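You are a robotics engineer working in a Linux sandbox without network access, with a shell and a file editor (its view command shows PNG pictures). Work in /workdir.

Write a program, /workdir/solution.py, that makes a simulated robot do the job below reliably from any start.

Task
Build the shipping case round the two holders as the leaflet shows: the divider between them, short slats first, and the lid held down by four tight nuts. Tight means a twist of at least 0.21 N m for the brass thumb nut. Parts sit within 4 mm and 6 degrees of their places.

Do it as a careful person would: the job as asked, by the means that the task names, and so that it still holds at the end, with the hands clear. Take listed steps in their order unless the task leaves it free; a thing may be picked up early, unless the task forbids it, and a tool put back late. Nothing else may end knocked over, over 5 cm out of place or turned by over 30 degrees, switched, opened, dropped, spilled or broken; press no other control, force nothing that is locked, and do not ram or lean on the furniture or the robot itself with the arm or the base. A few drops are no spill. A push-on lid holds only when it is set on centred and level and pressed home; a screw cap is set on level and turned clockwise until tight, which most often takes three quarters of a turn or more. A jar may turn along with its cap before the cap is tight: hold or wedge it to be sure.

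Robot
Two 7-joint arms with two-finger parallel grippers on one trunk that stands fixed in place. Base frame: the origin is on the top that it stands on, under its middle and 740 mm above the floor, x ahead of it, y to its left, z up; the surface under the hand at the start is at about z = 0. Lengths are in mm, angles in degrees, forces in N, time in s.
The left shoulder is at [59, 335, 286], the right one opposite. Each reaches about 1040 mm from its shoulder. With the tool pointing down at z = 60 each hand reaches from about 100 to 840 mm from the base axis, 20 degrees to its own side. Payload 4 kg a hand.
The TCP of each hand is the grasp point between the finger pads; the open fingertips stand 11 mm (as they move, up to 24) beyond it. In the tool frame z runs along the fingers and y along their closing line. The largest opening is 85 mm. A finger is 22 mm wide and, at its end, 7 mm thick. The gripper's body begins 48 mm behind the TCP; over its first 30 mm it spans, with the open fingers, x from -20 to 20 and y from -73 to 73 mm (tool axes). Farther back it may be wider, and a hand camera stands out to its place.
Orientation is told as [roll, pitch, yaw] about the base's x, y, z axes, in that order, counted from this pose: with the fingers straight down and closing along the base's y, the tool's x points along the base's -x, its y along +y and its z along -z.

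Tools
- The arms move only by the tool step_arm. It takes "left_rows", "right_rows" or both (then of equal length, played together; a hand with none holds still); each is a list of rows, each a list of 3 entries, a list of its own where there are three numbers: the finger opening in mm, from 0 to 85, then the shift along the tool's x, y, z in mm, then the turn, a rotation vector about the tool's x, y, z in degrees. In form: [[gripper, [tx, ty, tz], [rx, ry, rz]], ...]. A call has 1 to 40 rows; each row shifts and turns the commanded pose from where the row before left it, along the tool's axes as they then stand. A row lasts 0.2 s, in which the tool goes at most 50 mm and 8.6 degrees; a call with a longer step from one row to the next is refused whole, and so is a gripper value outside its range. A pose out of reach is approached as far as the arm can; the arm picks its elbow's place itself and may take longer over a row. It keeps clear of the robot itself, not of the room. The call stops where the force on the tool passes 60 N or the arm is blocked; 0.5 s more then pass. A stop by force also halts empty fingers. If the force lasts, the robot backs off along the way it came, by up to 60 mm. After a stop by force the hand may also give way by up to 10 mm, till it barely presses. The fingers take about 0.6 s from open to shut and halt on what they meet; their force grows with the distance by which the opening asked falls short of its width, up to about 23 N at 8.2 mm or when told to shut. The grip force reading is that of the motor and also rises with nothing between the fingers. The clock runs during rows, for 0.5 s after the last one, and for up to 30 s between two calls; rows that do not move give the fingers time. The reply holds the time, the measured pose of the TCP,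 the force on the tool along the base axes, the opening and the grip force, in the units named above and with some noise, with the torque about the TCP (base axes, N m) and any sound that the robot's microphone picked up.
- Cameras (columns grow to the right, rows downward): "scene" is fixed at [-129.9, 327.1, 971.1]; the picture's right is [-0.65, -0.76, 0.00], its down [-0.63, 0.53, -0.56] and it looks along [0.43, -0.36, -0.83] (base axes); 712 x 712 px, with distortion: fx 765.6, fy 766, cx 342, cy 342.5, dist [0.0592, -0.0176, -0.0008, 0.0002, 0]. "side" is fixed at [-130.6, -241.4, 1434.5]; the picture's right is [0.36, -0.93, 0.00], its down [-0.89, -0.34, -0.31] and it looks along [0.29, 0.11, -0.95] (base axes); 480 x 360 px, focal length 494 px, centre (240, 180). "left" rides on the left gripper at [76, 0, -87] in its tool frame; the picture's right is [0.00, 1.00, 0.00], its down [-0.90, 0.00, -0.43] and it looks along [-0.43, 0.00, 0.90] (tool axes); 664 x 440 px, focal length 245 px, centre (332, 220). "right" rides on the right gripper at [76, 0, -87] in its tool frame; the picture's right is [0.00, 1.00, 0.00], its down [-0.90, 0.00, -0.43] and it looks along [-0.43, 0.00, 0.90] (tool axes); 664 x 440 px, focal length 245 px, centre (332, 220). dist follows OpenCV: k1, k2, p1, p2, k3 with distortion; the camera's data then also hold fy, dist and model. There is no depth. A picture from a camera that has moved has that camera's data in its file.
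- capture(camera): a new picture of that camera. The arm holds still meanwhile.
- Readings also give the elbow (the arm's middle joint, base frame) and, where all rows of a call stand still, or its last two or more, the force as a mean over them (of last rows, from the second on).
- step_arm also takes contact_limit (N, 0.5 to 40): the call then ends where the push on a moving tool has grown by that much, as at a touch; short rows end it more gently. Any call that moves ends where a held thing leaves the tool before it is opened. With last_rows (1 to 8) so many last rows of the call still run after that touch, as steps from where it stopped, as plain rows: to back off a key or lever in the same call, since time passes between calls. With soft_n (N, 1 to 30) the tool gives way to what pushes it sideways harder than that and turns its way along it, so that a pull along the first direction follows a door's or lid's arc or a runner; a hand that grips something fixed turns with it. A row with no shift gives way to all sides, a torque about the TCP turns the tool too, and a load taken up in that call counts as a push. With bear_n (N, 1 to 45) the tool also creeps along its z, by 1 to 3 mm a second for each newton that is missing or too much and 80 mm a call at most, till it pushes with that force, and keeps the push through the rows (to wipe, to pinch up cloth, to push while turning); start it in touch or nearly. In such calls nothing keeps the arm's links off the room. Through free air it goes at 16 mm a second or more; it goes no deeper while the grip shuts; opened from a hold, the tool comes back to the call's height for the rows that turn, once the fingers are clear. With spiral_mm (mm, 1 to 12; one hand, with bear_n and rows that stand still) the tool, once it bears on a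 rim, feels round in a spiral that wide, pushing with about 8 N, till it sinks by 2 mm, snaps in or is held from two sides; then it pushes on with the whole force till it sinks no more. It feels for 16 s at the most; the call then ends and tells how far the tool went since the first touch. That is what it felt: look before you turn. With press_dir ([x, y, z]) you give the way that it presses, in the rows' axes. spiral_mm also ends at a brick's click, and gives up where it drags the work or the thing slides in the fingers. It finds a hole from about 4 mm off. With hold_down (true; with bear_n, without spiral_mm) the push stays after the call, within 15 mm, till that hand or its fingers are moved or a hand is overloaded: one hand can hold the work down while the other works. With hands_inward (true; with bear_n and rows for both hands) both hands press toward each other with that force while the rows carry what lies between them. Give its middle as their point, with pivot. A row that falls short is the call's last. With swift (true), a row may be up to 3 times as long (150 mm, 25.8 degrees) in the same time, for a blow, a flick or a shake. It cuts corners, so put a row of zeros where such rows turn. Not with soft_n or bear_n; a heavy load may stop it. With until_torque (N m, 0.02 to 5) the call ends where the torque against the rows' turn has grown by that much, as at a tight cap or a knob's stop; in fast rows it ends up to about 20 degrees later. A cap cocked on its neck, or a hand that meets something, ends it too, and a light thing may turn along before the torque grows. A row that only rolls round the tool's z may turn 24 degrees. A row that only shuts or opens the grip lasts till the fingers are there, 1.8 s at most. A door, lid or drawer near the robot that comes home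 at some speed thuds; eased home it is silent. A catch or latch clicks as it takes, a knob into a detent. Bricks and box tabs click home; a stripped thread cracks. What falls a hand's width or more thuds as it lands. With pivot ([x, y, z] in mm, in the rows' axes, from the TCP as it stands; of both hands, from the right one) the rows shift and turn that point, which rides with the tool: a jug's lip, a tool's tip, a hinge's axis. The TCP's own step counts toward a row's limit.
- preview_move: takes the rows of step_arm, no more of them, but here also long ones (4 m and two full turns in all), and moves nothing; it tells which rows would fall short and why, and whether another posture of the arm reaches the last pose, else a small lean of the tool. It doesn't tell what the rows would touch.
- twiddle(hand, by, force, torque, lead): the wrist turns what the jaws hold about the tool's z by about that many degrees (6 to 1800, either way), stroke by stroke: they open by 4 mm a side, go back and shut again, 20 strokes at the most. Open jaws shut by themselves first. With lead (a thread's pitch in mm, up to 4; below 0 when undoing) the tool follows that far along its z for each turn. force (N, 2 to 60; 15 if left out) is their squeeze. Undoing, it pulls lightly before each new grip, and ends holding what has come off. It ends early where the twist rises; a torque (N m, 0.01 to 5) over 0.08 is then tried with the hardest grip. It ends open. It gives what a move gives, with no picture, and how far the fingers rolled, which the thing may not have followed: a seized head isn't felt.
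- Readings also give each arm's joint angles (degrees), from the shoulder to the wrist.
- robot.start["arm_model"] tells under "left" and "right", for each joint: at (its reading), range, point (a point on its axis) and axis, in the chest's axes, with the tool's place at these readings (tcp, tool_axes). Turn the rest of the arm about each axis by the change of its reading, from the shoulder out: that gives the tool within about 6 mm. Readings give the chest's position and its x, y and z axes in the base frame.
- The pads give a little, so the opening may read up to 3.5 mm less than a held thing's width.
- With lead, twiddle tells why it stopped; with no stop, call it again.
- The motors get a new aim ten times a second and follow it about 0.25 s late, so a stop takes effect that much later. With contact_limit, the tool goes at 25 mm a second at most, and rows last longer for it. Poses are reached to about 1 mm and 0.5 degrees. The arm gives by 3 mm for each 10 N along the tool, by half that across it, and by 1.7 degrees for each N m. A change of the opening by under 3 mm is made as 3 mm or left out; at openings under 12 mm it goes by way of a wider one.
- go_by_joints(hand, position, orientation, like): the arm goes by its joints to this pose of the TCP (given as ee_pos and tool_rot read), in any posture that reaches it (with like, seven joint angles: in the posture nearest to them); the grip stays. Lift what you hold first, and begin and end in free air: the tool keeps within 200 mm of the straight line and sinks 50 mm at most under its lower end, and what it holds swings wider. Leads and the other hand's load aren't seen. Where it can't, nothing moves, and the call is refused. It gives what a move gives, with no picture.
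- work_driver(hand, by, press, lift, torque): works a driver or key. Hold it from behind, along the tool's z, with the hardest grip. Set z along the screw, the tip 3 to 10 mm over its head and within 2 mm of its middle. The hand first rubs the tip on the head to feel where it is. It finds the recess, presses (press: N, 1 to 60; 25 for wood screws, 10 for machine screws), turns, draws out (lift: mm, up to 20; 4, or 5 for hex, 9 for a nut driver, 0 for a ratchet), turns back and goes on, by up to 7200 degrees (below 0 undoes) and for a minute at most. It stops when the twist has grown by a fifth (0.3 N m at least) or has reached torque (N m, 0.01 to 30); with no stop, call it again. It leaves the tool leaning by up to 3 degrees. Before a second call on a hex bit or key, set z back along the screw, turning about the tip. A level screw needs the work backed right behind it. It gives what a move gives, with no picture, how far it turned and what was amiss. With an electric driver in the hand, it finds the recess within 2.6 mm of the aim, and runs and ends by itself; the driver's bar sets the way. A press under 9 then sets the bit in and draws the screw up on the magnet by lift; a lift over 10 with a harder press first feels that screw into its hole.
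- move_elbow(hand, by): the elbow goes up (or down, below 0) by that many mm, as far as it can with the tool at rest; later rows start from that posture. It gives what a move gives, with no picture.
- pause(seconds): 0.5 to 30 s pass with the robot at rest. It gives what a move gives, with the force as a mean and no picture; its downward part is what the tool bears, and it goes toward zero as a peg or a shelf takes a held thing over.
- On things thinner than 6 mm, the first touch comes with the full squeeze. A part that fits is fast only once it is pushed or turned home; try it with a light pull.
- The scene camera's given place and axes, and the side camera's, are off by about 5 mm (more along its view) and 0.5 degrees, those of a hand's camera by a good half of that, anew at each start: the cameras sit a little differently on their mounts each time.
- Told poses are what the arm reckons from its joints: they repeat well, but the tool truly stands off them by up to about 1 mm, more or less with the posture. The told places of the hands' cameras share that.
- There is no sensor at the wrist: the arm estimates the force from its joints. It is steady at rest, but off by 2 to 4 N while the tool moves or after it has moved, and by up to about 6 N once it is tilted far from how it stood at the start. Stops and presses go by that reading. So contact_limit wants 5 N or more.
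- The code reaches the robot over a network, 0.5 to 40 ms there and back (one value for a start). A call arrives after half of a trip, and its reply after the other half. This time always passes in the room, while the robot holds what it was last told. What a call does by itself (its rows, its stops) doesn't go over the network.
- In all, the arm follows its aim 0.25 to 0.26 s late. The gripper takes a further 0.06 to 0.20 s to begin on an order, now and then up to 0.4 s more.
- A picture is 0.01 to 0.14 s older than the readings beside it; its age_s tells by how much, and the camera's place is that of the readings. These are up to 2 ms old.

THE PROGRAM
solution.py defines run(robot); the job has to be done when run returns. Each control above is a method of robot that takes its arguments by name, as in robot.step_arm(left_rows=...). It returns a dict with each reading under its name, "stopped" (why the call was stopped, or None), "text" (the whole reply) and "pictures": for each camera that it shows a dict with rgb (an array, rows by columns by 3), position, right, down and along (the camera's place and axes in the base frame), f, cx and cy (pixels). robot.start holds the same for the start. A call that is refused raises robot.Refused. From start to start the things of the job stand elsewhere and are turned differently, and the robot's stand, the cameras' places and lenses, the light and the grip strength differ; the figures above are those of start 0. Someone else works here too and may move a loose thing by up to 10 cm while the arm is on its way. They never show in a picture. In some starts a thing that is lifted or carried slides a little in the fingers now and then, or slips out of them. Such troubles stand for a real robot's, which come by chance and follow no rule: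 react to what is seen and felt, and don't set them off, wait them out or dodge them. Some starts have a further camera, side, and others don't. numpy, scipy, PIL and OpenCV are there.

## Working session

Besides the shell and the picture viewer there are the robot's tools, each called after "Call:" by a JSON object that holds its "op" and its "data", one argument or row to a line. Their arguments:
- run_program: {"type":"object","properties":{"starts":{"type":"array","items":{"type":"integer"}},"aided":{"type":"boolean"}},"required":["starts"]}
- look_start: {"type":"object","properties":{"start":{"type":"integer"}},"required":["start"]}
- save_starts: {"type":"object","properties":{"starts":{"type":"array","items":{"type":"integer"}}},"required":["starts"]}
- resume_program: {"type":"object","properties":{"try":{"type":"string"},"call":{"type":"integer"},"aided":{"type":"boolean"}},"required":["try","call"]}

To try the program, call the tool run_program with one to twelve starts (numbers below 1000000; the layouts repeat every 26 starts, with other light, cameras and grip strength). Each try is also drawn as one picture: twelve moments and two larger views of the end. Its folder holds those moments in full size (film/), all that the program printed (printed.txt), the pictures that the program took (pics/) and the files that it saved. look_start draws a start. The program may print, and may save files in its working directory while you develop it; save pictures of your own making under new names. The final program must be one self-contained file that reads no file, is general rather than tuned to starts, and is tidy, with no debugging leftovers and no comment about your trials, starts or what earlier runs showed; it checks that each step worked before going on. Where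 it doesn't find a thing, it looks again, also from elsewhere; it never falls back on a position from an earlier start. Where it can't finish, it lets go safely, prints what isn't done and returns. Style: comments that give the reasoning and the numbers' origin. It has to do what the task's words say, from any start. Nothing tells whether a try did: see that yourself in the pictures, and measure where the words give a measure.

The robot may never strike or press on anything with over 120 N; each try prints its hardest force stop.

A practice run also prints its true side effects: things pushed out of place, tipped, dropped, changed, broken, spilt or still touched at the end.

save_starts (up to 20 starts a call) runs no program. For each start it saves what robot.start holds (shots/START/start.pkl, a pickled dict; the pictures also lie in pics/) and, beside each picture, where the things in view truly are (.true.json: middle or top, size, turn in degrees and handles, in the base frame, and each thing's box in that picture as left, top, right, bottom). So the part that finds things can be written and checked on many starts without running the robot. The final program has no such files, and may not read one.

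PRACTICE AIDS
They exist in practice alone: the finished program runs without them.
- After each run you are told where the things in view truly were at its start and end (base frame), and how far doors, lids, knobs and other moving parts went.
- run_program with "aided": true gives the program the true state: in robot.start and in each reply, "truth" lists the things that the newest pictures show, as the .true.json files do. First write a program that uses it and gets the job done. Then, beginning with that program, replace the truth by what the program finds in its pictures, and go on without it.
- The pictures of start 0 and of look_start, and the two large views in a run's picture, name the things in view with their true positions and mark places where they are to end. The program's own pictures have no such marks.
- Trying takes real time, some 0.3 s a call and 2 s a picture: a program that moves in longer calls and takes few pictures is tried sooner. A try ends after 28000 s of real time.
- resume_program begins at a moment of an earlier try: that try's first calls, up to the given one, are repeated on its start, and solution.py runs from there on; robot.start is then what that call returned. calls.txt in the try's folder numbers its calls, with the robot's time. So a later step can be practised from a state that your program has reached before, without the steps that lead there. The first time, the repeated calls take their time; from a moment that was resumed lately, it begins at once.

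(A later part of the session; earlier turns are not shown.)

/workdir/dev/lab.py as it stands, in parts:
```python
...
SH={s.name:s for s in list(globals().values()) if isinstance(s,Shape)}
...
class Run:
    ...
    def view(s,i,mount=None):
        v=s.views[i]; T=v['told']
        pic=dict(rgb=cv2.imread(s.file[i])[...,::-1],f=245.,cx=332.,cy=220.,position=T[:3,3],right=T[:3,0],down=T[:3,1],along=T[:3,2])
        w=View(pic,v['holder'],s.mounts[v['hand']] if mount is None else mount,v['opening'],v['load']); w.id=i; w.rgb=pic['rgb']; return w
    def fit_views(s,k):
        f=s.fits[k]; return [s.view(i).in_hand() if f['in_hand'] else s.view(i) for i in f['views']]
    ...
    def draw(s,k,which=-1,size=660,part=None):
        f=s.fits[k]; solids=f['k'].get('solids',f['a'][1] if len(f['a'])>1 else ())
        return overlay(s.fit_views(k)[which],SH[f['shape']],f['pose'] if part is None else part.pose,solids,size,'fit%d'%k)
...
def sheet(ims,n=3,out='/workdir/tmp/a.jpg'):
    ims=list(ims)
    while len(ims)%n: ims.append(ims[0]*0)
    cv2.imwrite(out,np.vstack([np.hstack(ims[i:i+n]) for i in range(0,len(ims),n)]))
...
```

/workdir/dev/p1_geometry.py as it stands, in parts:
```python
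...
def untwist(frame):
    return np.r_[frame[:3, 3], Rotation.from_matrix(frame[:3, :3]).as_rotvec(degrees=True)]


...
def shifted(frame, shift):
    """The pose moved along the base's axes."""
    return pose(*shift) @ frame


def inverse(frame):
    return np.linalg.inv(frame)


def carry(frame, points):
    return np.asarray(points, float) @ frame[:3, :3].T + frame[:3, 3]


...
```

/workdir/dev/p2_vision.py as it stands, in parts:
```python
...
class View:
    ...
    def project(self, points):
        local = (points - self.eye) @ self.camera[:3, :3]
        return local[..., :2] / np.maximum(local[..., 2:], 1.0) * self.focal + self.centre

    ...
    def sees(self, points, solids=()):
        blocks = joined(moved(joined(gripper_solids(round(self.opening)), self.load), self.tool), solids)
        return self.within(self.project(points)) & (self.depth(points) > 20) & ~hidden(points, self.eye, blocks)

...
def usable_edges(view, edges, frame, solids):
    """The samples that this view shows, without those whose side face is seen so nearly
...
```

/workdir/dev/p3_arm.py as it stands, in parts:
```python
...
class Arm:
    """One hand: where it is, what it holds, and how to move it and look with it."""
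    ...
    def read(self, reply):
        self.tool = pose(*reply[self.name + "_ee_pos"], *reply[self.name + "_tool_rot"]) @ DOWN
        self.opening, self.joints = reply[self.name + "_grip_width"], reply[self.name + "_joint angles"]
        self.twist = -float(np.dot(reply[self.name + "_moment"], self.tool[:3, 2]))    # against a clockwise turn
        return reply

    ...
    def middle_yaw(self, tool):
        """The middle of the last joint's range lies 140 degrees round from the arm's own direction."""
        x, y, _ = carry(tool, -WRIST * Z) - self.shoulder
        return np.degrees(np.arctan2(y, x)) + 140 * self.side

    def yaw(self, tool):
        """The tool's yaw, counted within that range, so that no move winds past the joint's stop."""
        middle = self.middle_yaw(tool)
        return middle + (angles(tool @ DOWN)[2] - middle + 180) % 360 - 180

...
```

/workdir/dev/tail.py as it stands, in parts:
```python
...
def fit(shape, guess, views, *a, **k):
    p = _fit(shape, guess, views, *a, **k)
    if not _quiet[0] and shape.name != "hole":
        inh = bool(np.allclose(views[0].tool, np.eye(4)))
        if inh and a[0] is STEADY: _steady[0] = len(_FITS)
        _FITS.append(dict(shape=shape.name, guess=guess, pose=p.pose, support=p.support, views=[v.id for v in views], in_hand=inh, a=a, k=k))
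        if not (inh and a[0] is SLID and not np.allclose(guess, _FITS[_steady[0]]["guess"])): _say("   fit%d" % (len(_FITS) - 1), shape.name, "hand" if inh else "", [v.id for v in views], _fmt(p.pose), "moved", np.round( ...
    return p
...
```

View /workdir/start0/pics/000_scene.png

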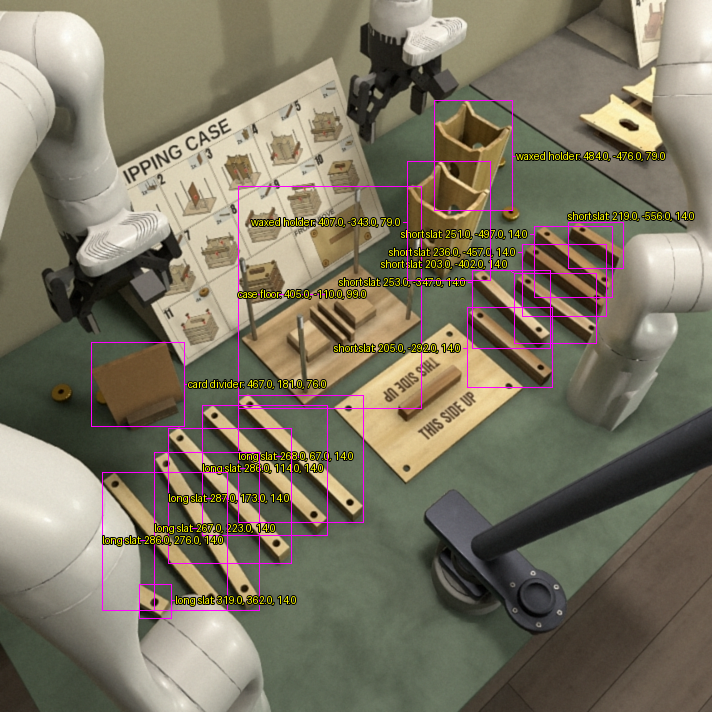

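```bash
cd /workdir && grep -E "^#[0-9]+ .*right" runs/017_start1/log.txt | sed -E "s/ F \[[^]]*\] M \[[^]]*\]//; s/step_arm right //; s/'(left|right)_rows': //; s/'contact_limit': /cl/; s/ r[0-9.]+ / /" | awk 'NR>=50' | grep -v cl8 | cut -c1-140 | head -70
```

```text
#121 t198.1 {23} [252.4, -252.8, 244.5] [0.2, 19.8, 1.1] w 26.0 q [-47, 23, -80, 115, 12, 78, 141]  
#123 t199.8 {5} [252.7, -254.2, 70.8] [-0.4, 20.2, 1.4] w 26.0 q [-24, 43, -55, 130, 34, 49, 124]  
#125 t207.6 {36, cl24} [252.8, -253.7, 243.2] [-0.4, 20.0, 1.4] w 26.0 q [-46, 24, -80, 115, 13, 78, 140]  
#127 t210.2 {7} [400.0, -470.4, 269.2] [0.1, 25.5, -10.3] w 85.1 q [-52, 44, -64, 79, 30, 104, 158]  
#129 t212.5 {9} [499.2, -398.3, 320.5] [0.3, 14.7, -69.8] w 85.1 q [-46, 33, -53, 73, 12, 90, 107]  
#131 t215.3 {11} [420.4, -430.6, 290.7] [-0.1, 0.1, -150.0] w 85.1 q [-42, 13, -32, 97, 7, 72, 38]  
#133 t217.1 {6} [348.3, -249.1, 259.5] [0.0, 9.8, -129.6] w 85.1 q [-35, -3, -41, 119, -10, 57, 50]  
#135 t219.7 {10} [331.1, -170.4, 270.1] [0.0, 20.0, -60.0] w 85.1 q [-33, 13, -53, 109, -10, 68, 105]  
#137 t222.1 {9} [479.7, -130.5, 329.6] [-0.1, 20.3, -0.2] w 85.1 q [0, 45, -55, 53, 22, 110, 136]  
#139 t232.0 {11} [419.7, -500.5, 299.0] [0.4, -0.1, -39.7] w 85.1 q [-64, 21, -54, 92, 17, 76, 149]  
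#153 t259.0 {8} [243.4, -292.8, 230.8] [-0.3, 19.9, 3.8] w 37.5 q [-51, 16, -71, 119, 10, 75, 157]  
#155 t260.5 {5} [243.9, -293.0, 71.2] [0.3, 20.0, 4.2] w 37.5 q [-28, 38, -50, 133, 32, 46, 136]  
#159 t264.3 {1} [243.9, -293.6, 29.9] [-0.2, 20.1, 4.0] w 17.9 q [-22, 44, -42, 134, 40, 39, 130]  
#160 t266.2 {7} [243.5, -293.9, 247.2] [0.0, 19.9, 4.1] w 17.9 q [-54, 14, -73, 117, 8, 78, 160]  
#162 t268.8 {9} [509.5, -46.3, 261.8] [-0.2, 20.3, 2.7] w 17.9 q [12, 55, -50, 43, 25, 108, 136]  
#164 t270.2 {4} [408.7, -96.6, 246.9] [0.0, 20.4, 2.7] w 17.9 q [-1, 42, -56, 77, 19, 91, 130]  
#171 t276.1 {1} [408.9, -95.4, 198.7] [0.4, 20.2, 2.9] w 26.0 q [-1, 45, -54, 82, 21, 84, 130]  ['heard: thud']
#172 t277.0 {1} [408.7, -95.3, 244.1] [0.5, 20.2, 2.9] w 26.0 q [-2, 42, -56, 78, 19, 90, 130]  
#174 t280.9 {12} [419.8, -499.3, 300.1] [-0.4, 0.0, -39.9] w 26.0 q [-61, 19, -49, 92, 15, 76, 150]  
#219 t333.2 {11} [192.5, -216.5, 243.6] [-0.1, 26.9, 2.7] w 38.1 q [-34, 17, -69, 119, 0, 78, 145]  
#221 t334.8 {5} [191.2, -216.7, 71.5] [0.2, 26.9, 2.9] w 38.1 q [-11, 41, -48, 133, 22, 44, 128]  
#225 t338.4 {1} [191.3, -217.5, 29.6] [0.3, 26.8, 2.8] w 17.9 q [-6, 47, -41, 134, 28, 36, 124]  
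#226 t340.3 {7} [191.8, -216.1, 247.2] [-0.2, 26.8, 2.7] w 17.9 q [-34, 17, -71, 118, 1, 78, 144]  
#228 t345.6 {23} [335.9, 59.2, 261.9] [-0.2, 27.0, -177.4] w 17.9 q [98, 20, 37, 101, 16, 50, -70]  
#230 t346.9 {3} [385.2, 109.1, 245.3] [0.1, 26.9, -177.3] w 17.9 q [88, 29, 33, 91, 9, 50, -63]  
#237 t352.7 {1} [385.4, 108.9, 198.3] [0.3, 27.0, -177.4] w 26.0 q [89, 33, 34, 95, 8, 43, -64]  ['heard: thud']
#238 t353.4 {1} [385.7, 109.9, 244.7] [0.1, 27.0, -177.3] w 26.0 q [89, 29, 35, 90, 8, 50, -62]  
#240 t359.0 {22} [200.8, -449.9, 245.9] [0.3, 19.9, -13.1] w 38.1 q [75, -32, 79, 122, 25, 87, 157]  
#242 t360.7 {5} [203.0, -451.9, 72.1] [-0.6, 19.9, -13.5] w 38.1 q [100, -49, 110, 137, 52, 62, 135]  
#247 t365.2 {1} [203.2, -450.5, 29.8] [-0.1, 19.8, -12.7] w 17.9 q [105, -55, 118, 139, 62, 58, 129]  
#248 t367.1 {7} [203.2, -451.3, 247.3] [-0.1, 19.8, -12.7] w 17.9 q [77, -34, 78, 121, 26, 88, 154]  
#250 t370.5 {12} [445.5, -68.6, 263.6] [0.1, 20.0, 2.1] w 17.9 q [176, -59, 94, 68, 41, 106, 114]  
#251 t371.4 {3} [445.5, -69.5, 275.5] [0.2, 19.8, 2.1] w 17.9 q [176, -58, 94, 66, 41, 108, 115]  
#253 t372.2 {1} [445.6, -68.8, 274.0] [0.7, 19.7, 2.3] w 17.9 q [175, -58, 94, 67, 41, 107, 115]  
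#254 t374.7 {16} [224.9, -411.9, 251.8] [-0.3, 19.6, -11.4] w 17.9 q [101, -58, 62, 120, 31, 104, 115]  
#255 t375.8 {3} [225.6, -411.8, 301.7] [-0.3, 19.6, -11.9] w 17.9 q [99, -54, 57, 113, 26, 109, 116]  
#257 t378.5 {7} [203.6, -450.0, 64.1] [0.3, 19.9, -12.8] w 17.9 q [98, -65, 96, 137, 59, 78, 122]  
#259 t382.1 {1} [203.4, -450.4, 30.0] [-0.3, 19.7, -13.0] w 26.0 q [100, -69, 102, 139, 66, 75, 118]  
#260 t390.7 {40, cl24} [202.8, -449.7, 225.6] [-0.3, 19.7, -13.1] w 26.0 q [86, -50, 71, 124, 33, 94, 134]  
#261 t392.0 {4, cl24} [203.0, -449.2, 243.1] [-0.3, 19.7, -13.0] w 26.0 q [85, -48, 69, 122, 31, 97, 135]  
#263 t395.2 {6} [399.8, -469.4, 269.9] [0.2, 25.1, -9.6] w 85.1 q [120, -55, 92, 83, 40, 113, 144]  
#265 t397.5 {9} [499.2, -401.1, 321.0] [0.1, 14.9, -70.0] w 85.1 q [123, -42, 103, 75, 26, 94, 96]  
#267 t401.1 {11} [420.9, -429.0, 289.5] [0.3, 0.0, -150.3] w 85.1 q [115, -16, 120, 100, 15, 72, 32]  
#269 t402.8 {6} [349.8, -249.9, 260.1] [-0.1, 10.0, -129.9] w 85.1 q [114, 12, 121, 121, -22, 62, 67]  
#271 t405.4 {10} [329.4, -170.3, 270.4] [0.0, 20.2, -60.0] w 85.1 q [128, -15, 107, 112, -6, 67, 101]  
#273 t407.9 {9} [480.0, -129.7, 328.8] [0.2, 20.3, 0.0] w 85.1 q [173, -48, 112, 56, 29, 112, 132]  
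#275 t416.2 {11} [420.7, -501.0, 301.9] [0.2, -0.2, -39.8] w 85.1 q [101, -27, 104, 94, 27, 80, 140]  
#289 t444.1 {7} [202.3, -449.9, 230.9] [0.0, 19.9, -13.2] w 38.1 q [79, -34, 80, 123, 27, 86, 153]  
#291 t445.8 {5} [203.5, -450.0, 71.8] [0.1, 20.0, -13.2] w 38.1 q [100, -50, 110, 137, 52, 62, 135]  
#295 t449.7 {1} [202.8, -450.7, 29.5] [0.1, 19.9, -13.2] w 17.9 q [104, -55, 118, 138, 62, 58, 129]  
#296 t451.6 {7} [203.2, -449.7, 247.9] [0.0, 19.9, -13.2] w 17.9 q [77, -33, 78, 121, 26, 88, 154]  
#298 t455.1 {12} [443.8, -68.9, 260.1] [-0.3, 20.0, 1.7] w 17.9 q [175, -61, 92, 68, 43, 107, 112]  
#299 t456.1 {3} [445.3, -69.6, 273.3] [0.1, 19.8, 1.3] w 17.9 q [175, -60, 92, 67, 43, 108, 112]  
#301 t456.8 {1} [446.9, -68.9, 272.4] [0.1, 19.8, 0.9] w 17.9 q [175, -60, 91, 67, 43, 109, 112]  
#302 t459.3 {16} [231.4, -407.9, 249.6] [0.2, 19.6, -11.4] w 17.9 q [105, -63, 59, 120, 32, 106, 109]  
#303 t460.4 {3} [231.8, -407.4, 300.8] [0.2, 19.6, -11.4] w 17.9 q [100, -53, 59, 113, 26, 108, 118]  
#305 t463.2 {7} [202.9, -450.8, 64.0] [-0.1, 20.0, -13.3] w 17.9 q [98, -63, 98, 137, 58, 75, 122]  
#307 t466.9 {1} [203.0, -451.5, 29.3] [-0.1, 20.1, -13.4] w 26.0 q [100, -68, 104, 138, 66, 73, 119]  
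#308 t475.4 {40, cl24} [203.1, -450.9, 225.1] [-0.1, 20.1, -13.4] w 26.0 q [85, -48, 73, 124, 33, 94, 136]  
#309 t476.8 {4, cl24} [203.1, -451.1, 242.7] [-0.1, 20.1, -13.4] w 26.0 q [84, -47, 71, 122, 31, 96, 137]  
#311 t480.7 {6} [399.5, -470.3, 269.9] [-0.1, 25.1, -10.2] w 85.1 q [120, -54, 94, 83, 40, 112, 145]  
#313 t483.1 {9} [499.6, -400.1, 320.7] [0.0, 14.8, -70.1] w 85.1 q [124, -41, 105, 75, 25, 94, 96]  
#315 t485.8 {11} [419.7, -430.6, 289.6] [0.2, 0.2, -149.8] w 85.1 q [116, -15, 123, 100, 13, 72, 34]  
#317 t487.6 {6} [349.3, -249.2, 260.9] [-0.1, 10.2, -130.1] w 85.1 q [115, 12, 122, 121, -22, 62, 67]  
#319 t490.1 {10} [330.2, -169.7, 270.1] [-0.1, 20.1, -60.0] w 85.1 q [130, -14, 108, 112, -7, 67, 102]  
#321 t492.5 {9} [480.4, -130.1, 329.8] [0.0, 20.1, 0.2] w 85.1 q [174, -48, 113, 56, 28, 112, 132]  
#323 t503.5 {11} [420.1, -499.9, 301.1] [0.0, 0.0, -39.8] w 85.1 q [102, -26, 106, 94, 26, 79, 140]  
#337 t530.1 {7} [202.2, -449.5, 230.6] [0.3, 19.9, -13.7] w 38.1 q [78, -33, 81, 123, 27, 85, 154]  
#339 t532.5 {5} [202.4, -452.4, 72.0] [-0.3, 20.1, -13.6] w 38.1 q [100, -48, 112, 137, 51, 61, 137]  
#343 t536.2 {1} [203.4, -452.2, 29.5] [0.2, 19.8, -13.1] w 17.9 q [105, -54, 120, 138, 61, 56, 130]  
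```

```bash
cd /workdir && grep -n "go_by" runs/017_start*/calls.txt | head -10 | cut -c1-400; grep -n -i "refus" runs/017_start1/calls.txt | head -3 | cut -c1-600; grep go_by runs/0*/log.txt | cut -c1-420 | head
```

```text
runs/017_start1/calls.txt:19:19 53.1 s go_by_joints
runs/017_start2/calls.txt:40:40 93.0 s go_by_joints
runs/017_start6/calls.txt:19:19 53.4 s go_by_joints
runs/009_start0/log.txt:#229 t305 go_by_joints right {'position': [420.0, -500.0, 350.0], 'orientation': [-3.1805546814635168e-15, -1.2722218725854067e-14, -39.99999999999999], 'like': [-50, 35, -65, 95, 25, 80, 129.52467976029595]} [420.3, -499.7, 349.9] [0.3, 0.1, -39.9] F [1.0, -0.5, 0.9] M [0.11, 0.11, 0.0] w 25.9 q [-67, 20, -59, 84, 17, 85, 148]  
runs/017_start1/log.txt:#19 t53.1 r16.2 go_by_joints left {'position': [500.0, 400.0, 370.0], 'orientation': [0.0, 15.0, 70.0], 'like': [-50.0, 35.0, -65.0, 95.0, 25.0, 80.0, 91.8]} [499.8, 400.2, 369.8] [0.2, 15.0, 70.2] F [0.4, 1.4, -0.9] M [-0.09, 0.1, -0.03] w 85.1 q [-42, 31, -46, 64, 8, 98, 109]  
runs/017_start2/log.txt:#41 t93.0 r11.3 go_by_joints left {'position': [500.0, 400.0, 370.0], 'orientation': [0.0, 15.0, 70.0], 'like': [-50.0, 35.0, -65.0, 95.0, 25.0, 80.0, 91.6]} [500.8, 400.1, 370.0] [0.1, 15.2, 70.1] F [-2.8, -0.1, 0.0] M [0.17, -0.44, 0.01] w 85.2 q [-42, 31, -47, 64, 8, 99, 109]  
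runs/017_start6/log.txt:#19 t53.4 r11.5 go_by_joints left {'position': [500.0, 400.0, 370.0], 'orientation': [0.0, 15.0, 70.0], 'like': [-50.0, 35.0, -65.0, 95.0, 25.0, 80.0, 91.8]} [499.9, 399.7, 370.2] [0.1, 15.3, 70.2] F [-1.1, 0.1, 0.5] M [0.11, -0.11, -0.01] w 85.2 q [-42, 31, -47, 64, 8, 99, 109]  
```

```bash
cd /workdir && python3 - <<'E'
import pickle, numpy as np
exec(open('dev/lab.py').read().split("if __name__")[0])
class R: pass
for i in range(26):
    r=R(); r.start=s=pickle.load(open(f'shots/{i}/start.pkl','rb'))
    out=[]
    for h in ('left','right'):
        a=Arm(r,h); exp=5-a.side*(a.yaw(a.tool)-a.middle_yaw(a.tool))
        out.append('%s %s q%s exp%.0f'%(np.round(s[h+'_ee_pos']).astype(int),np.round(s[h+'_tool_rot']).astype(int),np.round(s[h+'_joint angles']).astype(int),exp))
    if i<12: print(i,*out, np.round(a.shoulder))
s=pickle.load(open(f'shots/0/start.pkl','rb'))['pictures']['scene']
for u,v in ((470,85),(420,120),(120,300)):
    d=np.array(s['along'])+np.array(s['right'])*(u-342)/765+np.array(s['down'])*(v-342)/765; p=np.array(s['position']); print(p-d*p[2]/d[2])
E
grep -B6 "go_by" runs/017_start1/log.txt | head -8 | cut -c1-200
```

```text
0 [428 169 290] [0 0 0] q[-12  20 -49  92  16  75 140] exp121 [ 468 -276  285] [0 0 0] q[-40  38 -83  91  38  85 135] exp137 [  57. -334.  286.]
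1 [476 408 355] [0 0 0] q[  32   22   64   81  -20   89 -149] exp155 [369 -71 337] [0 0 0] q[ 34  13  -8  86   2  81 138] exp104 [  63. -334.  286.]
2 [439 582 311] [0 0 0] q[ -18   21   24   81   -8   80 -138] exp178 [376   0 348] [0 0 0] q[ 46  20   0  74   0  86 134] exp98 [  64. -334.  286.]
3 [368 276 328] [0 0 0] q[ -59   28 -100  100   28   85  135] exp135 [535 -93 276] [0 0 0] q[ 10  36 -32  68  18  81 140] exp118 [  61. -335.  286.]
4 [456 296 256] [0 0 0] q[-43  35 -77  97  35  77 140] exp140 [ 498 -216  302] [0 0 0] q[-20  31 -58  81  26  82 143] exp130 [  58. -335.  286.]
5 [461 288 353] [0 0 0] q[-39  25 -69  82  23  88 151] exp139 [376 -28 308] [0 0 0] q[ 39  18  -6  85   2  77 135] exp101 [  63. -334.  286.]
6 [511 375 270] [0 0 0] q[  27   26   50   88  -21   75 -154] exp150 [373 -46 325] [0 0 0] q[ 36  16  -8  84   2  80 136] exp102 [  63. -334.  286.]
7 [477 259 272] [0 0 0] q[-32  32 -66  90  29  77 142] exp135 [ 438 -139  266] [0 0 0] q[  0  22 -37  92  14  71 140] exp118 [  60. -335.  286.]
8 [415 351 316] [0 0 0] q[116 -40  76  99  39  92 138] exp149 [535 -94 272] [0 0 0] q[ 10  36 -32  69  18  80 141] exp118 [  61. -335.  286.]
9 [415 595 278] [0 0 0] q[ -22   20   20   88   -7   73 -136] exp181 [451  90 251] [0 0 0] q[ 49  39   4  61  -2  80 135] exp97 [  64. -334.  286.]
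10 [429 164 330] [0 0 0] q[ -3  17 -37  86  10  81 146] exp120 [ 466 -280  272] [0 0 0] q[-41  40 -84  93  40  84 133] exp138 [  56. -334.  286.]
11 [430 164 292] [0 0 0] q[ -6  19 -42  92  13  74 143] exp120 [ 423 -181  314] [0 0 0] q[-13  17 -47  91  13  78 145] exp122 [  59. -335.  286.]
[ 681.57 -695.28   -0.  ]
[ 669.74 -546.81    0.  ]
[665.22 117.12   0.  ]
   detect short slat 1.9s (204.2 -175.8 -0.0 | 0.0 0.0 160.9)s0.99 (238.5 -293.5 -0.1 | 0.0 -0.1 4.1)s0.97 (198.0 -448.6 -0.4 | -0.1 0.1 166.9)s0.93 (248.4 -252.7 -0.1 | -0.0 -0.1 1.2)s0.93 (218.7 -34
== call 13 real 46s: survey, 20 steps left, next divider
#14 t33.6 r12.0 step_arm right {'right_rows': 11} [419.9, -499.3, 301.0] [0.0, -0.2, -40.0] F [-1.7, 1.8, -0.6] M [-0.17, -0.18, -0.11] w 85.1 q [-38, 14, -16, 92, 4, 74, 161]  
#15 t35.4 r1.8 step_arm left {'left_rows': 6} [399.8, 470.1, 269.5] [0.0, 25.2, 9.9] F [-0.7, 0.1, 0.1] M [0.18, -0.21, -0.04] w 85.1 q [15, 38, 62, 83, -18, 99, -142]  
#17 t37.4 r1.5 step_arm left {'left_rows': 9} [474.9, 403.2, 307.2] [-0.3, 16.8, 55.2] F [-0.2, 1.6, 0.9] M [-0.07, -0.06, 0.15] w 85.1 q [23, 50, 94, 78, -50, 117, -175]  
#18 t38.1 r1.2 step_arm left {'left_rows': 3} [472.8, 404.2, 312.6] [-0.3, 16.9, 55.2] F [-0.4, 0.8, -0.2] M [0.03, -0.09, -0.01] w 85.1 q [23, 49, 94, 78, -49, 118, -175]  
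#19 t53.1 r16.2 go_by_joints left {'position': [500.0, 400.0, 370.0], 'orientation': [0.0, 15.0, 70.0], 'like': [-50.0, 35.0, -65.0, 95.0, 25.0, 80.0, 91.8]} [499.8, 400.2, 369.8] [0.2, 15.0, 70.2] F 
```

```bash
cd /workdir && python3 - <<'E'
import cv2, numpy as np, glob
ims=[cv2.resize(cv2.imread(f),(664,498)) for f in ('start0/pics/000_side.png','shots/8/pics/000_scene.png')]
cv2.imwrite('tmp/a.jpg',np.hstack(ims))
E
ls shots/8/pics
```

```text
000_left.json
000_left.png
000_left.true.json
000_right.json
000_right.png
000_right.true.json
000_scene.json
000_scene.png
000_scene.true.json
000_side.json
000_side.png
000_side.true.json
```

View /workdir/tmp/a.jpg

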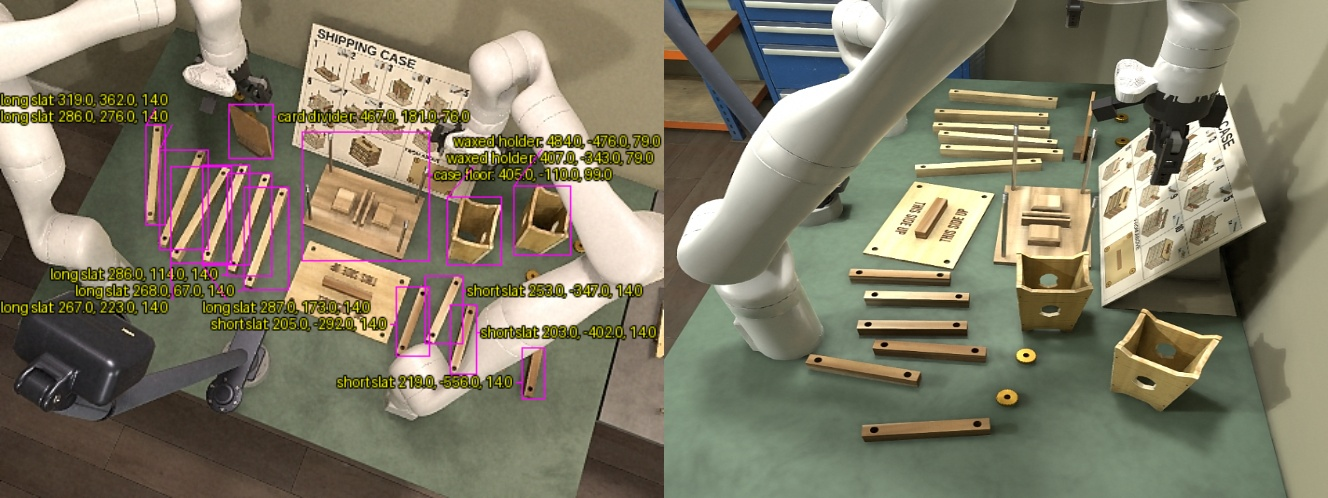

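```bash
cd /workdir && awk '/insert, 1[89] steps left, next holder/{c++} c>=1 && c<=3' runs/017_start2/log.txt | grep -v "fit[0-9]* case" | sed -E "s/step_arm //; s/'(left|right)_rows': //; s/'contact_limit': /cl/; s/; the commanded pose.*//; s/ r[0-9.]+ / /; s/ q \[[^]]*\]//" | cut -c1-200 | head -75
```

```text
== call 83 real 247s: insert, 19 steps left, next holder
   fit19 holder hand [84] (0.0 -26.3 142.4 | -176.3 0.1 179.9) moved [-0.6, -0.0, -0.1, -0.1, 0.2, 0.1] s0.86
   fit20 holder hand [84] (0.1 -26.3 142.4 | -176.3 0.1 179.9) moved [-0.7, -0.1, -0.1, -0.1, 0.2, 0.1] s0.87
#85 t160.4 right {10} [305.3, 57.9, 425.9] [-3.7, 0.1, 180.0] F [-0.3, 0.4, -2.0] M [-0.2, -0.13, 0.16] w 7.7  
#87 t162.0 right {4} [405.2, 7.7, 355.7] [-4.1, -0.1, 179.5] F [-0.2, -0.3, -1.5] M [-0.17, -0.17, 0.25] w 7.7  
   fit22 holder hand [88] (-0.1 -26.2 142.3 | -176.3 0.1 -179.9) moved [0.2, 0.1, 0.1, 0.0, -0.1, -0.2] s0.86
   fit23 holder hand [88] (-0.2 -26.1 142.3 | -176.3 0.2 -179.9) moved [0.2, 0.2, 0.1, 0.1, -0.1, -0.2] s0.84
#89 t169.4 right {34, cl8} [404.5, 8.7, 190.2] [-3.7, -0.1, -179.8] F [1.1, 0.4, 0.5] M [-0.3, 0.0, 0.2] w 7.7  
   fit25 holder hand [90] (0.0 -25.8 142.2 | -176.2 0.1 -180.0) moved [-0.1, 0.3, 0.1, 0.1, 0.0, 0.1] s0.94
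   fit26 holder hand [90] (0.0 -25.8 142.2 | -176.2 0.1 -180.0) moved [-0.2, 0.4, 0.2, 0.1, 0.0, 0.1] s0.94
#91 t170.6 right {3, cl8} [405.0, 9.3, 185.1] [-3.7, -0.1, -179.8] F [-0.2, 0.6, 0.0] M [-0.26, -0.21, 0.2] w 7.7  
#92 t171.3 right {1, cl8} [403.7, 9.2, 179.7] [-4.1, -0.1, -179.8] F [-0.2, 0.1, -2.3] M [-0.15, -0.03, 0.0] w 7.7  
   misfit 1.08 [40.5 40.4 40.6 40.4]
#93 t172.1 right {1, cl8} [405.0, 9.1, 178.5] [-4.1, -0.1, -179.9] F [-0.9, 1.0, -1.3] M [-0.38, -0.25, 0.12] w 7.7  
   misfit 0.69 [39.3 39.2 39.4 39.2]
#94 t173.7 right {8, cl8} [405.5, 8.9, 168.2] [-3.9, 0.1, -179.9] F [-0.8, 0.1, -1.2] M [-0.08, -0.29, 0.09] w 7.7 stopped in row 5 (right hand): the force on the tool changed by as much as was asked
   fit27 holder hand [95] (-0.2 -25.5 142.2 | -176.0 0.2 -179.9) moved [0.2, 0.3, -0.1, 0.1, -0.1, -0.1] s0.94
   fit28 holder hand [95] (-0.2 -25.5 142.2 | -176.0 0.2 -179.9) moved [0.2, 0.3, -0.0, 0.1, -0.1, -0.1] s0.94
   misfit 1.50 [28.8 28.9 28.7 28.8]
#96 t182.1 right {39, cl16} [405.2, 7.8, 358.9] [-3.9, 0.0, -179.9] F [-0.6, -1.1, -1.9] M [0.1, -0.17, 0.08] w 7.7  
== call 96 real 283s: insert, 19 steps left, next holder
   fit29 holder hand [97] (-0.3 -25.6 142.2 | -176.1 0.2 -179.9) moved [0.1, -0.1, 0.1, -0.0, -0.0, 0.0] s0.86
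   fit30 holder hand [97] (-0.3 -25.6 142.2 | -176.1 0.2 -179.9) moved [0.1, -0.1, 0.1, -0.0, -0.1, 0.1] s0.86
#98 t183.7 right {5} [304.5, 109.4, 425.5] [-3.7, 0.0, -179.8] F [1.4, -0.8, -1.7] M [0.2, 0.08, 0.3] w 7.7  
#100 t185.5 right {5} [405.0, 8.2, 355.8] [-4.2, 0.0, -179.8] F [-0.1, 0.3, -1.3] M [-0.2, -0.09, 0.2] w 7.7  
   fit32 holder hand [101] (-0.3 -25.8 142.2 | -176.1 0.2 -179.9) moved [0.0, -0.2, -0.0, -0.1, -0.0, -0.0] s0.82
   fit33 holder hand [101] (-0.3 -25.9 142.2 | -176.2 0.2 -179.9) moved [0.1, -0.2, -0.1, -0.1, -0.0, -0.0] s0.83
#102 t193.1 right {35, cl8} [405.3, 9.8, 192.3] [-4.2, 0.0, -179.8] F [-0.3, 1.5, -1.0] M [-0.26, -0.2, 0.25] w 7.7  
   fit35 holder hand [103] (-0.2 -25.7 142.1 | -176.1 0.2 -179.9) moved [-0.1, 0.1, 0.1, -0.0, 0.0, -0.0] s0.95
   fit36 holder hand [103] (-0.2 -25.7 142.1 | -176.1 0.2 -179.9) moved [-0.1, 0.1, 0.1, -0.0, 0.0, -0.0] s0.95
#104 t194.3 right {3, cl8} [404.0, 9.0, 184.2] [-4.1, 0.0, 179.7] F [0.5, -0.1, -3.4] M [-0.06, -0.03, 0.11] w 7.7  
#105 t195.0 right {1, cl8} [404.4, 8.5, 178.2] [-3.5, -0.1, -179.8] F [-0.4, 0.9, -0.6] M [-0.23, -0.26, 0.08] w 7.7  
   misfit 1.70 [38.9 39.3 39.  39.4]
#106 t195.7 right {1, cl8} [404.3, 8.5, 179.2] [-4.2, 0.1, -179.8] F [0.0, 1.1, -2.3] M [-0.15, -0.19, 0.23] w 7.7  
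   misfit 0.18 [40.7 40.6 40.6 40.5]
#107 t197.3 right {8, cl8} [405.4, 8.6, 168.2] [-4.1, 0.1, -179.8] F [-1.2, -0.5, -0.4] M [-0.2, -0.37, 0.08] w 7.7 stopped in row 5 (right hand): the force on the tool changed by as much as was asked
   fit37 holder hand [108] (-0.2 -25.6 142.2 | -176.0 0.2 -179.9) moved [0.0, 0.2, -0.1, 0.1, -0.0, -0.1] s0.95
   fit38 holder hand [108] (-0.2 -25.6 142.2 | -176.0 0.2 -179.9) moved [0.0, 0.2, -0.1, 0.1, -0.0, -0.1] s0.95
   misfit 1.18 [29.5 29.5 29.4 29.4]
#109 t205.7 right {39, cl16} [403.9, 10.2, 359.0] [-4.1, 0.1, -179.8] F [-1.9, -0.1, -3.2] M [0.01, -0.35, 0.09] w 7.7  
== call 109 real 317s: insert, 19 steps left, next holder
   fit39 holder hand [110] (-0.3 -25.6 142.2 | -176.1 0.2 -179.9) moved [0.0, -0.1, 0.0, -0.0, -0.0, 0.1] s0.85
   fit40 holder hand [110] (-0.3 -25.6 142.2 | -176.1 0.2 -179.9) moved [0.0, -0.1, 0.0, -0.0, -0.0, 0.1] s0.85
#111 t207.3 right {5} [304.7, 109.9, 424.9] [-4.0, 0.2, 179.7] F [-0.9, -0.6, -0.9] M [0.05, -0.22, 0.07] w 7.7  
#113 t209.0 right {5} [405.4, 7.9, 356.1] [-4.0, 0.0, -179.8] F [-0.4, 0.4, -2.6] M [-0.16, 0.01, 0.28] w 7.7  
   fit42 holder hand [114] (-0.3 -25.6 142.1 | -176.1 0.2 -179.9) moved [0.1, 0.1, 0.0, 0.0, -0.0, 0.0] s0.83
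   fit43 holder hand [114] (-0.3 -25.6 142.1 | -176.0 0.2 -179.9) moved [0.1, 0.1, 0.1, 0.0, -0.0, 0.0] s0.83
#115 t216.6 right {35, cl8} [405.4, 9.2, 192.1] [-4.0, 0.0, -179.8] F [0.4, 0.0, -1.7] M [-0.11, -0.21, 0.2] w 7.7  
   fit45 holder hand [116] (-0.2 -25.6 142.1 | -176.1 0.2 -180.0) moved [-0.1, -0.0, 0.1, -0.1, 0.0, 0.0] s0.96
   fit46 holder hand [116] (-0.2 -25.6 142.1 | -176.1 0.2 -180.0) moved [-0.2, -0.0, 0.1, -0.1, 0.0, 0.0] s0.96
#117 t217.8 right {3, cl8} [404.1, 9.0, 183.4] [-4.0, 0.0, -179.8] F [-1.1, -0.1, -0.9] M [-0.18, -0.23, 0.18] w 7.7  
#118 t218.5 right {1, cl8} [404.4, 9.2, 180.1] [-3.9, 0.0, 179.7] F [-1.0, -0.8, -2.1] M [-0.09, -0.33, 0.22] w 7.7  
   misfit 0.42 [41.1 41.2 41.2 41.3]
#119 t220.2 right {8, cl8} [405.4, 8.9, 168.4] [-4.0, 0.2, -180.0] F [-1.4, -0.5, -1.8] M [-0.11, -0.24, 0.21] w 7.7 stopped in row 5 (right hand): the force on the tool changed by as much as was aske
   fit47 holder hand [120] (-0.3 -25.6 142.3 | -176.0 0.2 -179.8) moved [0.1, 0.0, -0.2, 0.1, -0.0, -0.2] s0.96
   fit48 holder hand [120] (-0.3 -25.6 142.3 | -176.0 0.2 -179.8) moved [0.1, 0.0, -0.3, 0.1, -0.0, -0.2] s0.96
   misfit 1.54 [29.3 29.4 29.2 29.3]
#121 t228.5 right {39, cl16} [403.7, 6.2, 359.0] [-4.0, 0.2, -180.0] F [-1.1, 0.2, -3.2] M [-0.11, -0.34, 0.04] w 7.7  
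```

```bash
cd /workdir && grep -m3 "case" runs/017_start2/log.txt | cut -c1-160; grep -E "SLID" runs/017_start2/log.txt | awk '{print $8}' | tr '\n' ' '; echo; W=170 dev/lg 17_2 "SLID to.* -3[0-9]\.[0-9] " 12 14 1 | grep -v "case"
```

```text
   detect case 3.3s (404.8 91.3 -0.4 | -0.1 -0.1 180.0)s0.72
   fit6 case  [62] (404.0 90.1 -0.5 | -0.1 -0.2 179.9) moved [0.9, 0.9, -0.5, -0.1, -0.2, -0.0] s0.75
   fit9 case  [62, 64] (404.3 90.3 -0.5 | -0.1 -0.1 179.9) moved [0.0, -0.3, -0.5, -0.1, -0.1, 0.0] s0.72
-4.2 14.4 13.7 19.7 19.8 -35.7 -32.8 0.3 
#434 t672.8 right {8} [189.3, -243.6, 244.1] [-0.1, 33.8, -2.0] F [1.2, 1.7, 0.6] w 37.7 q [-43, 32, -82, 118, 8, 82, 130]  
   fit268 short slat  [435] (180.9 -243.4 -0.3 | -0.0 -0.0 177.9) moved [0.4, 0.5, -0.3, -0.0, -0.0, -0.0] s0.93
#436 t674.4 right {5} [187.9, -245.0, 70.9] [-0.4, 34.4, -2.1] F [-0.4, 1.5, 1.5] w 37.7 q [-24, 52, -58, 130, 29, 54, 120]  
   fit269 short slat  [437] (181.1 -243.7 -0.6 | -0.0 0.0 177.8) moved [-0.2, 0.3, -0.6, -0.0, 0.0, -0.1] s0.94
   fit270 short slat  [435, 437] (181.0 -243.6 -0.6 | -0.0 0.0 177.9) moved [0.1, -0.1, -0.6, -0.0, 0.0, 0.0] s0.96
#438 t676.9 right {10, cl8} [188.8, -243.8, 28.9] [0.1, 33.8, -2.3] F [0.7, 1.5, -0.5] w 37.7 q [-21, 57, -51, 131, 36, 47, 118]  
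   fit271 short slat  [439, 437] (181.2 -243.8 -1.0 | 0.0 0.1 177.8) moved [-0.2, 0.1, -1.0, 0.0, 0.1, -0.0] s0.98
#440 t678.1 right {1} [188.9, -243.8, 29.1] [0.1, 33.8, -2.3] F [1.7, 1.7, 0.3] w 18.0 q [-21, 57, -51, 131, 36, 47, 118]  
#441 t680.0 right {7} [188.9, -244.1, 247.9] [0.2, 33.8, -2.3] F [1.3, 1.1, -1.2] w 18.0 q [-44, 32, -83, 118, 8, 83, 130]  
== call 441 real 1028s: insert, 8 steps left, next short slat
   fit272 short slat hand [442] (-11.7 0.2 29.1 | -180.0 -33.9 0.0) moved [-1.2, -0.2, -0.5, 0.0, 0.0, -0.0] s0.72
   fit273 short slat hand [442] (-11.6 0.1 32.4 | -179.9 -35.7 -0.1) moved [0.7, -0.1, -3.3, 0.0, 1.9, 0.1] s0.88
   SLID to (-11.6 0.1 32.4 | -179.9 -35.7 -0.1) s0.88
#443 t685.8 right {24} [293.9, 144.8, 263.6] [-0.2, 35.6, 179.8] F [-0.8, -0.7, -0.8] w 18.0 q [120, 38, 61, 90, 0, 54, -69]  
#445 t687.2 right {4} [395.8, 194.4, 248.2] [-0.1, 35.5, 179.9] F [0.5, -1.1, -3.0] w 18.0 q [100, 45, 53, 76, -4, 54, -61]  
   fit275 short slat hand [446] (-11.7 0.2 32.3 | -180.0 -35.7 -0.0) moved [-0.1, -0.1, 0.0, 0.0, -0.0, -0.1] s0.70
   fit276 short slat hand [446] (-12.1 0.2 30.5 | -180.0 -32.8 -0.0) moved [-1.5, -0.0, 1.3, 0.0, -2.9, -0.1] s0.94
   SLID to (-12.1 0.2 30.5 | -180.0 -32.8 -0.0) s0.94
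#447 t688.4 right {3, cl8} [399.0, 194.6, 241.3] [0.0, 32.9, 179.9] F [-1.9, -2.1, -1.2] w 18.0 q [98, 45, 52, 75, -7, 56, -58]  
#448 t689.5 right {3, cl8} [397.6, 194.1, 235.5] [0.0, 32.4, -179.5] F [-1.0, -0.8, -1.0] w 18.0 q [98, 45, 52, 76, -7, 55, -58]  
   misfit 1.07 [203.4 204.1]
#449 t690.2 right {1, cl8} [397.5, 194.2, 233.3] [0.1, 33.0, 180.0] F [-0.7, -1.8, -0.6] w 18.0 q [98, 46, 52, 76, -7, 55, -59]  
   misfit 0.70 [201.9 201.3]
#450 t692.3 right {8, cl8} [399.1, 194.0, 200.2] [-0.4, 33.0, 179.7] F [-1.9, -0.7, -0.2] w 18.0 q [98, 48, 51, 79, -8, 50, -60]  
   fit278 short slat hand [451] (-12.0 0.2 30.3 | -180.0 -32.8 -0.0) moved [-0.0, 0.0, 0.1, -0.0, -0.0, 0.0] s0.94
```

```bash
cd /workdir && python3 - <<'E'
exec(open('dev/lab.py').read().split("if __name__")[0])
R=Run('17_2'); C=R.fits[9]['pose']
best=[]
for i in sorted(R.views):
    if i>135: break
    v=R.view(i); p=carry(C,[(0,-47,25)])
    if v.sees(p)[0]: best.append((np.linalg.norm(p-v.eye),i))
print(sorted(best))
ims=[]
for d,i in sorted(best)[:6]:
    v=R.view(i); c=v.project(carry(C,[(0,-47,25)]))[0]; h=55*245/d*1.2; z=220/h
    M=np.array([[z,0,220-z*c[0]],[0,z,220-z*c[1]]]); im=cv2.warpAffine(np.ascontiguousarray(v.rgb[...,::-1]),M,(440,440),flags=cv2.INTER_CUBIC)
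    cv2.putText(im,str(i),(5,20),0,.6,(0,255,255),2); ims.append(im)
sheet(ims)
E
```

```text
[(np.float64(235.16380107963082), 71), (np.float64(270.5113345434662), 66), (np.float64(319.1752278745503), 74), (np.float64(346.2788599899884), 47), (np.float64(370.7553631691426), 49), (np.float64(419.95496291002945), 51), (np.float64(431.83396198676587), 64), (np.float64(441.4384795236977), 62), (np.float64(446.2732658173258), 45), (np.float64(452.360539753811), 33), (np.float64(452.919123020105), 11), (np.float64(463.6245667075824), 43), (np.float64(486.36359134293025), 112), (np.float64(486.41895169436344), 99), (np.float64(487.36137817739973), 124), (np.float64(489.11860611593687), 35), (np.float64(489.3011254321738), 13), (np.float64(490.00995865405184), 16), (np.float64(490.8059487482966), 38), (np.float64(493.51864437636664), 86), (np.float64(530.8475954725129), 79), (np.float64(554.8000994511242), 77)]
```

View /workdir/tmp/a.jpg

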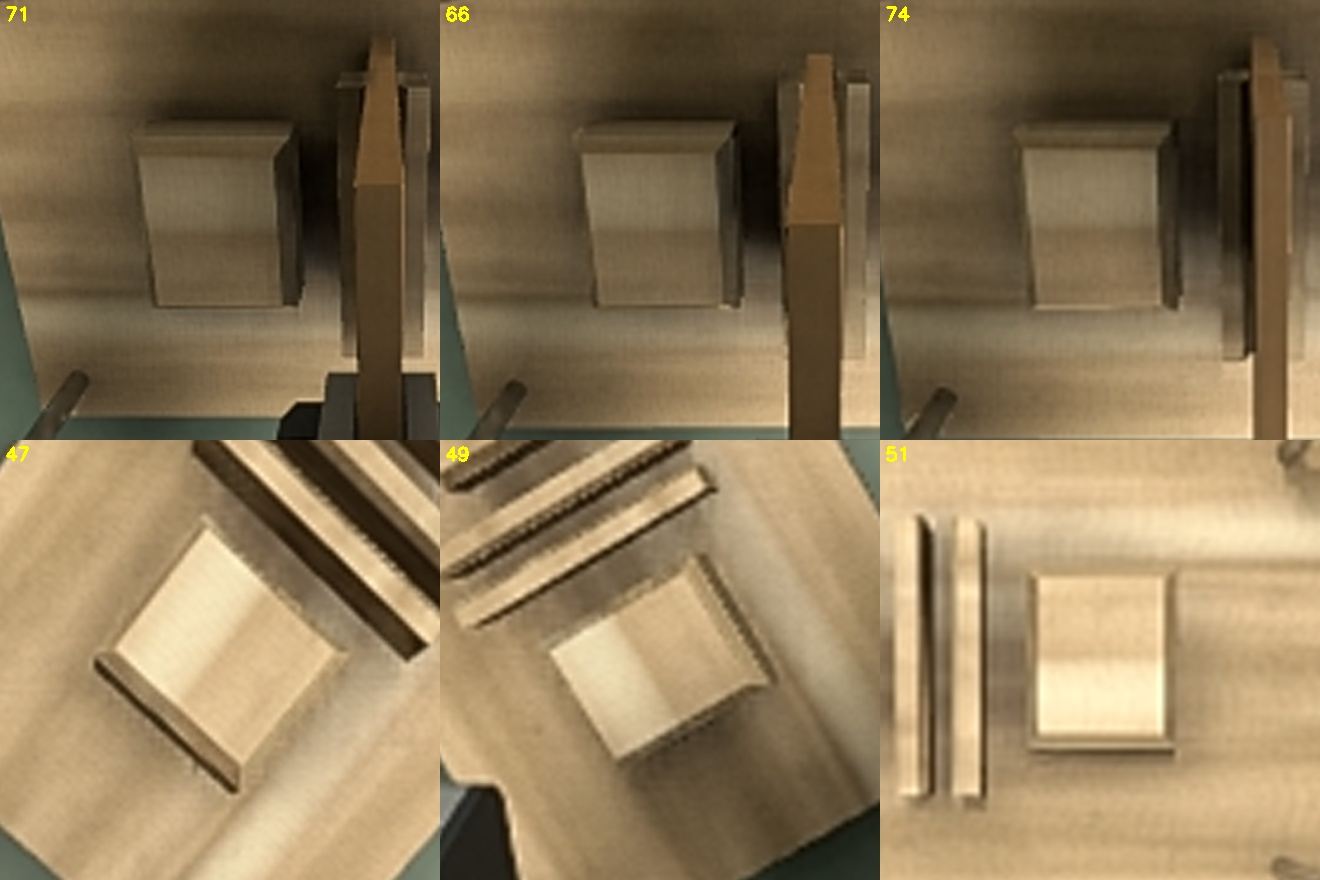

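```bash
cd /workdir && cat > dev/t4.py <<'E'
exec(open('dev/lab.py').read().split("if __name__")[0])
for run in sys.argv[1:]:
    R=Run(run); out=[]
    for k,f in enumerate(R.fits):
        if f['a'] and tuple(f['a'][0])==(1.5,1.5,1,.5,.5,1):
            sh=SH[f['shape']]; vs=R.fit_views(k); n=len(usable_edges(vs[0],sh.edges,f['guess'],f['a'][1]))
            alt=[fit(sh,shifted(f['guess'],dz*Z),vs,*f['a']).support for dz in (8,20,54)]
            out.append('%s n%d %.2f dz%.1f (%.2f %.2f %.2f)'%(sh.name[:2],n,f['support'],f['pose'][2,3]-f['guess'][2,3],*alt))
    print(run,' | '.join(out))
E
python3 dev/t4.py 17_2 17_4 17_5
```

```text
17_2 di n56 0.93 dz-0.1 (0.91 0.70 0.62) | ho n152 0.93 dz0.7 (0.85 0.38 0.29) | ho n123 0.92 dz0.2 (0.65 0.59 0.30) | sh n90 0.72 dz0.1 (0.68 0.52 0.51) | sh n90 0.84 dz-0.5 (0.64 0.49 0.38) | lo n100 0.88 dz-0.3 (0.61 0.40 0.31) | lo n100 0.49 dz0.1 (0.85 0.55 0.31) | sh n90 0.83 dz0.2 (0.61 0.42 0.41) | sh n90 0.74 dz0.2 (0.61 0.47 0.33) | lo n100 0.85 dz0.0 (0.61 0.39 0.40) | lo n100 0.89 dz-0.3 (0.68 0.41 0.43) | sh n90 0.82 dz-0.4 (0.50 0.43 0.27) | sh n90 0.87 dz-0.2 (0.66 0.39 0.25) | lo n70 0.96 dz-0.5 (0.54 0.51 0.21) | lo n100 0.92 dz-0.2 (0.46 0.44 0.38) | li n104 0.88 dz-0.8 (0.21 0.37 0.24)
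17_4 di n56 0.91 dz-0.1 (0.80 0.70 0.48) | ho n147 0.93 dz0.2 (0.63 0.39 0.25) | ho n145 0.91 dz0.1 (0.62 0.40 0.27) | sh n90 0.77 dz0.1 (0.68 0.50 0.39) | sh n90 0.78 dz-0.3 (0.58 0.48 0.55) | lo n100 0.89 dz0.0 (0.49 0.31 0.24) | lo n100 0.87 dz-0.4 (0.61 0.46 0.49) | sh n90 0.82 dz-0.2 (0.72 0.47 0.38) | sh n90 0.80 dz-0.2 (0.53 0.34 0.21) | lo n100 0.89 dz-0.8 (0.53 0.41 0.44) | lo n100 0.88 dz-0.6 (0.66 0.39 0.33) | sh n90 0.79 dz-0.2 (0.49 0.44 0.33) | sh n90 0.81 dz-1.0 (0.56 0.42 0.21) | lo n87 0.99 dz-0.6 (0.52 0.50 0.20) | lo n100 0.87 dz0.0 (0.44 0.41 0.37) | li n105 0.91 dz-0.8 (0.27 0.35 0.17)
17_5 di n56 0.84 dz-0.2 (0.73 0.59 0.54) | ho n123 0.93 dz0.5 (0.73 0.78 0.41) | ho n150 0.91 dz0.3 (0.65 0.52 0.29) | sh n90 0.83 dz-0.1 (0.61 0.46 0.34) | sh n90 0.88 dz-0.3 (0.74 0.49 0.47) | lo n100 0.88 dz-0.5 (0.74 0.41 0.38) | lo n100 0.42 dz0.2 (0.80 0.61 0.47) | sh n90 0.83 dz0.2 (0.61 0.43 0.39) | sh n90 0.49 dz-0.1 (0.79 0.57 0.43) | lo n100 0.87 dz-0.5 (0.55 0.41 0.47) | lo n100 0.84 dz-0.3 (0.59 0.53 0.34) | sh n90 0.83 dz-0.4 (0.61 0.40 0.43) | sh n90 0.88 dz-0.4 (0.56 0.23 0.30) | lo n74 0.97 dz-0.3 (0.46 0.44 0.30) | lo n72 0.88 dz-0.8 (0.46 0.49 0.27) | li n107 0.91 dz-0.3 (0.18 0.32 0.18)
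```

```bash
cd /workdir && python3 - <<'E'
exec(open('dev/lab.py').read().split("if __name__")[0])
ims=[]
for run,n in (('17_2',6),('17_5',6),('17_5',8)):
    R=Run(run); ks=[k for k,f in enumerate(R.fits) if f['a'] and tuple(f['a'][0])==(1.5,1.5,1,.5,.5,1)]; k=ks[n]; f=R.fits[k]
    ims.append(R.draw(k,size=560))
    for dz in (0,8):
        p=fit(SH[f['shape']],shifted(f['guess'],dz*Z),R.fit_views(k),(1.5,1.5,8,1,4,1),f['a'][1],reaches=(7,4,2.5,1.5,1.5)); print(run,dz,untwist(inverse(f['guess'])@p.pose),p.support)
sheet(ims)
E
```

```text
17_2 0 [ 1.18  0.12 -3.42 -0.02 -0.45 -0.64] 0.55
17_2 8 [-1.51  0.1   8.42 -0.06  3.37 -0.63] 0.9
17_5 0 [-1.13 -0.47  6.6   0.13  2.26 -0.03] 0.85
17_5 8 [-1.1  -0.47  7.09  0.13  2.74 -0.04] 0.85
17_5 0 [ 1.16  1.04  5.7  -0.24 -0.35 -0.35] 0.7666666666666667
17_5 8 [ 0.95  1.02  6.3  -0.25  0.13 -0.34] 0.7666666666666667
```

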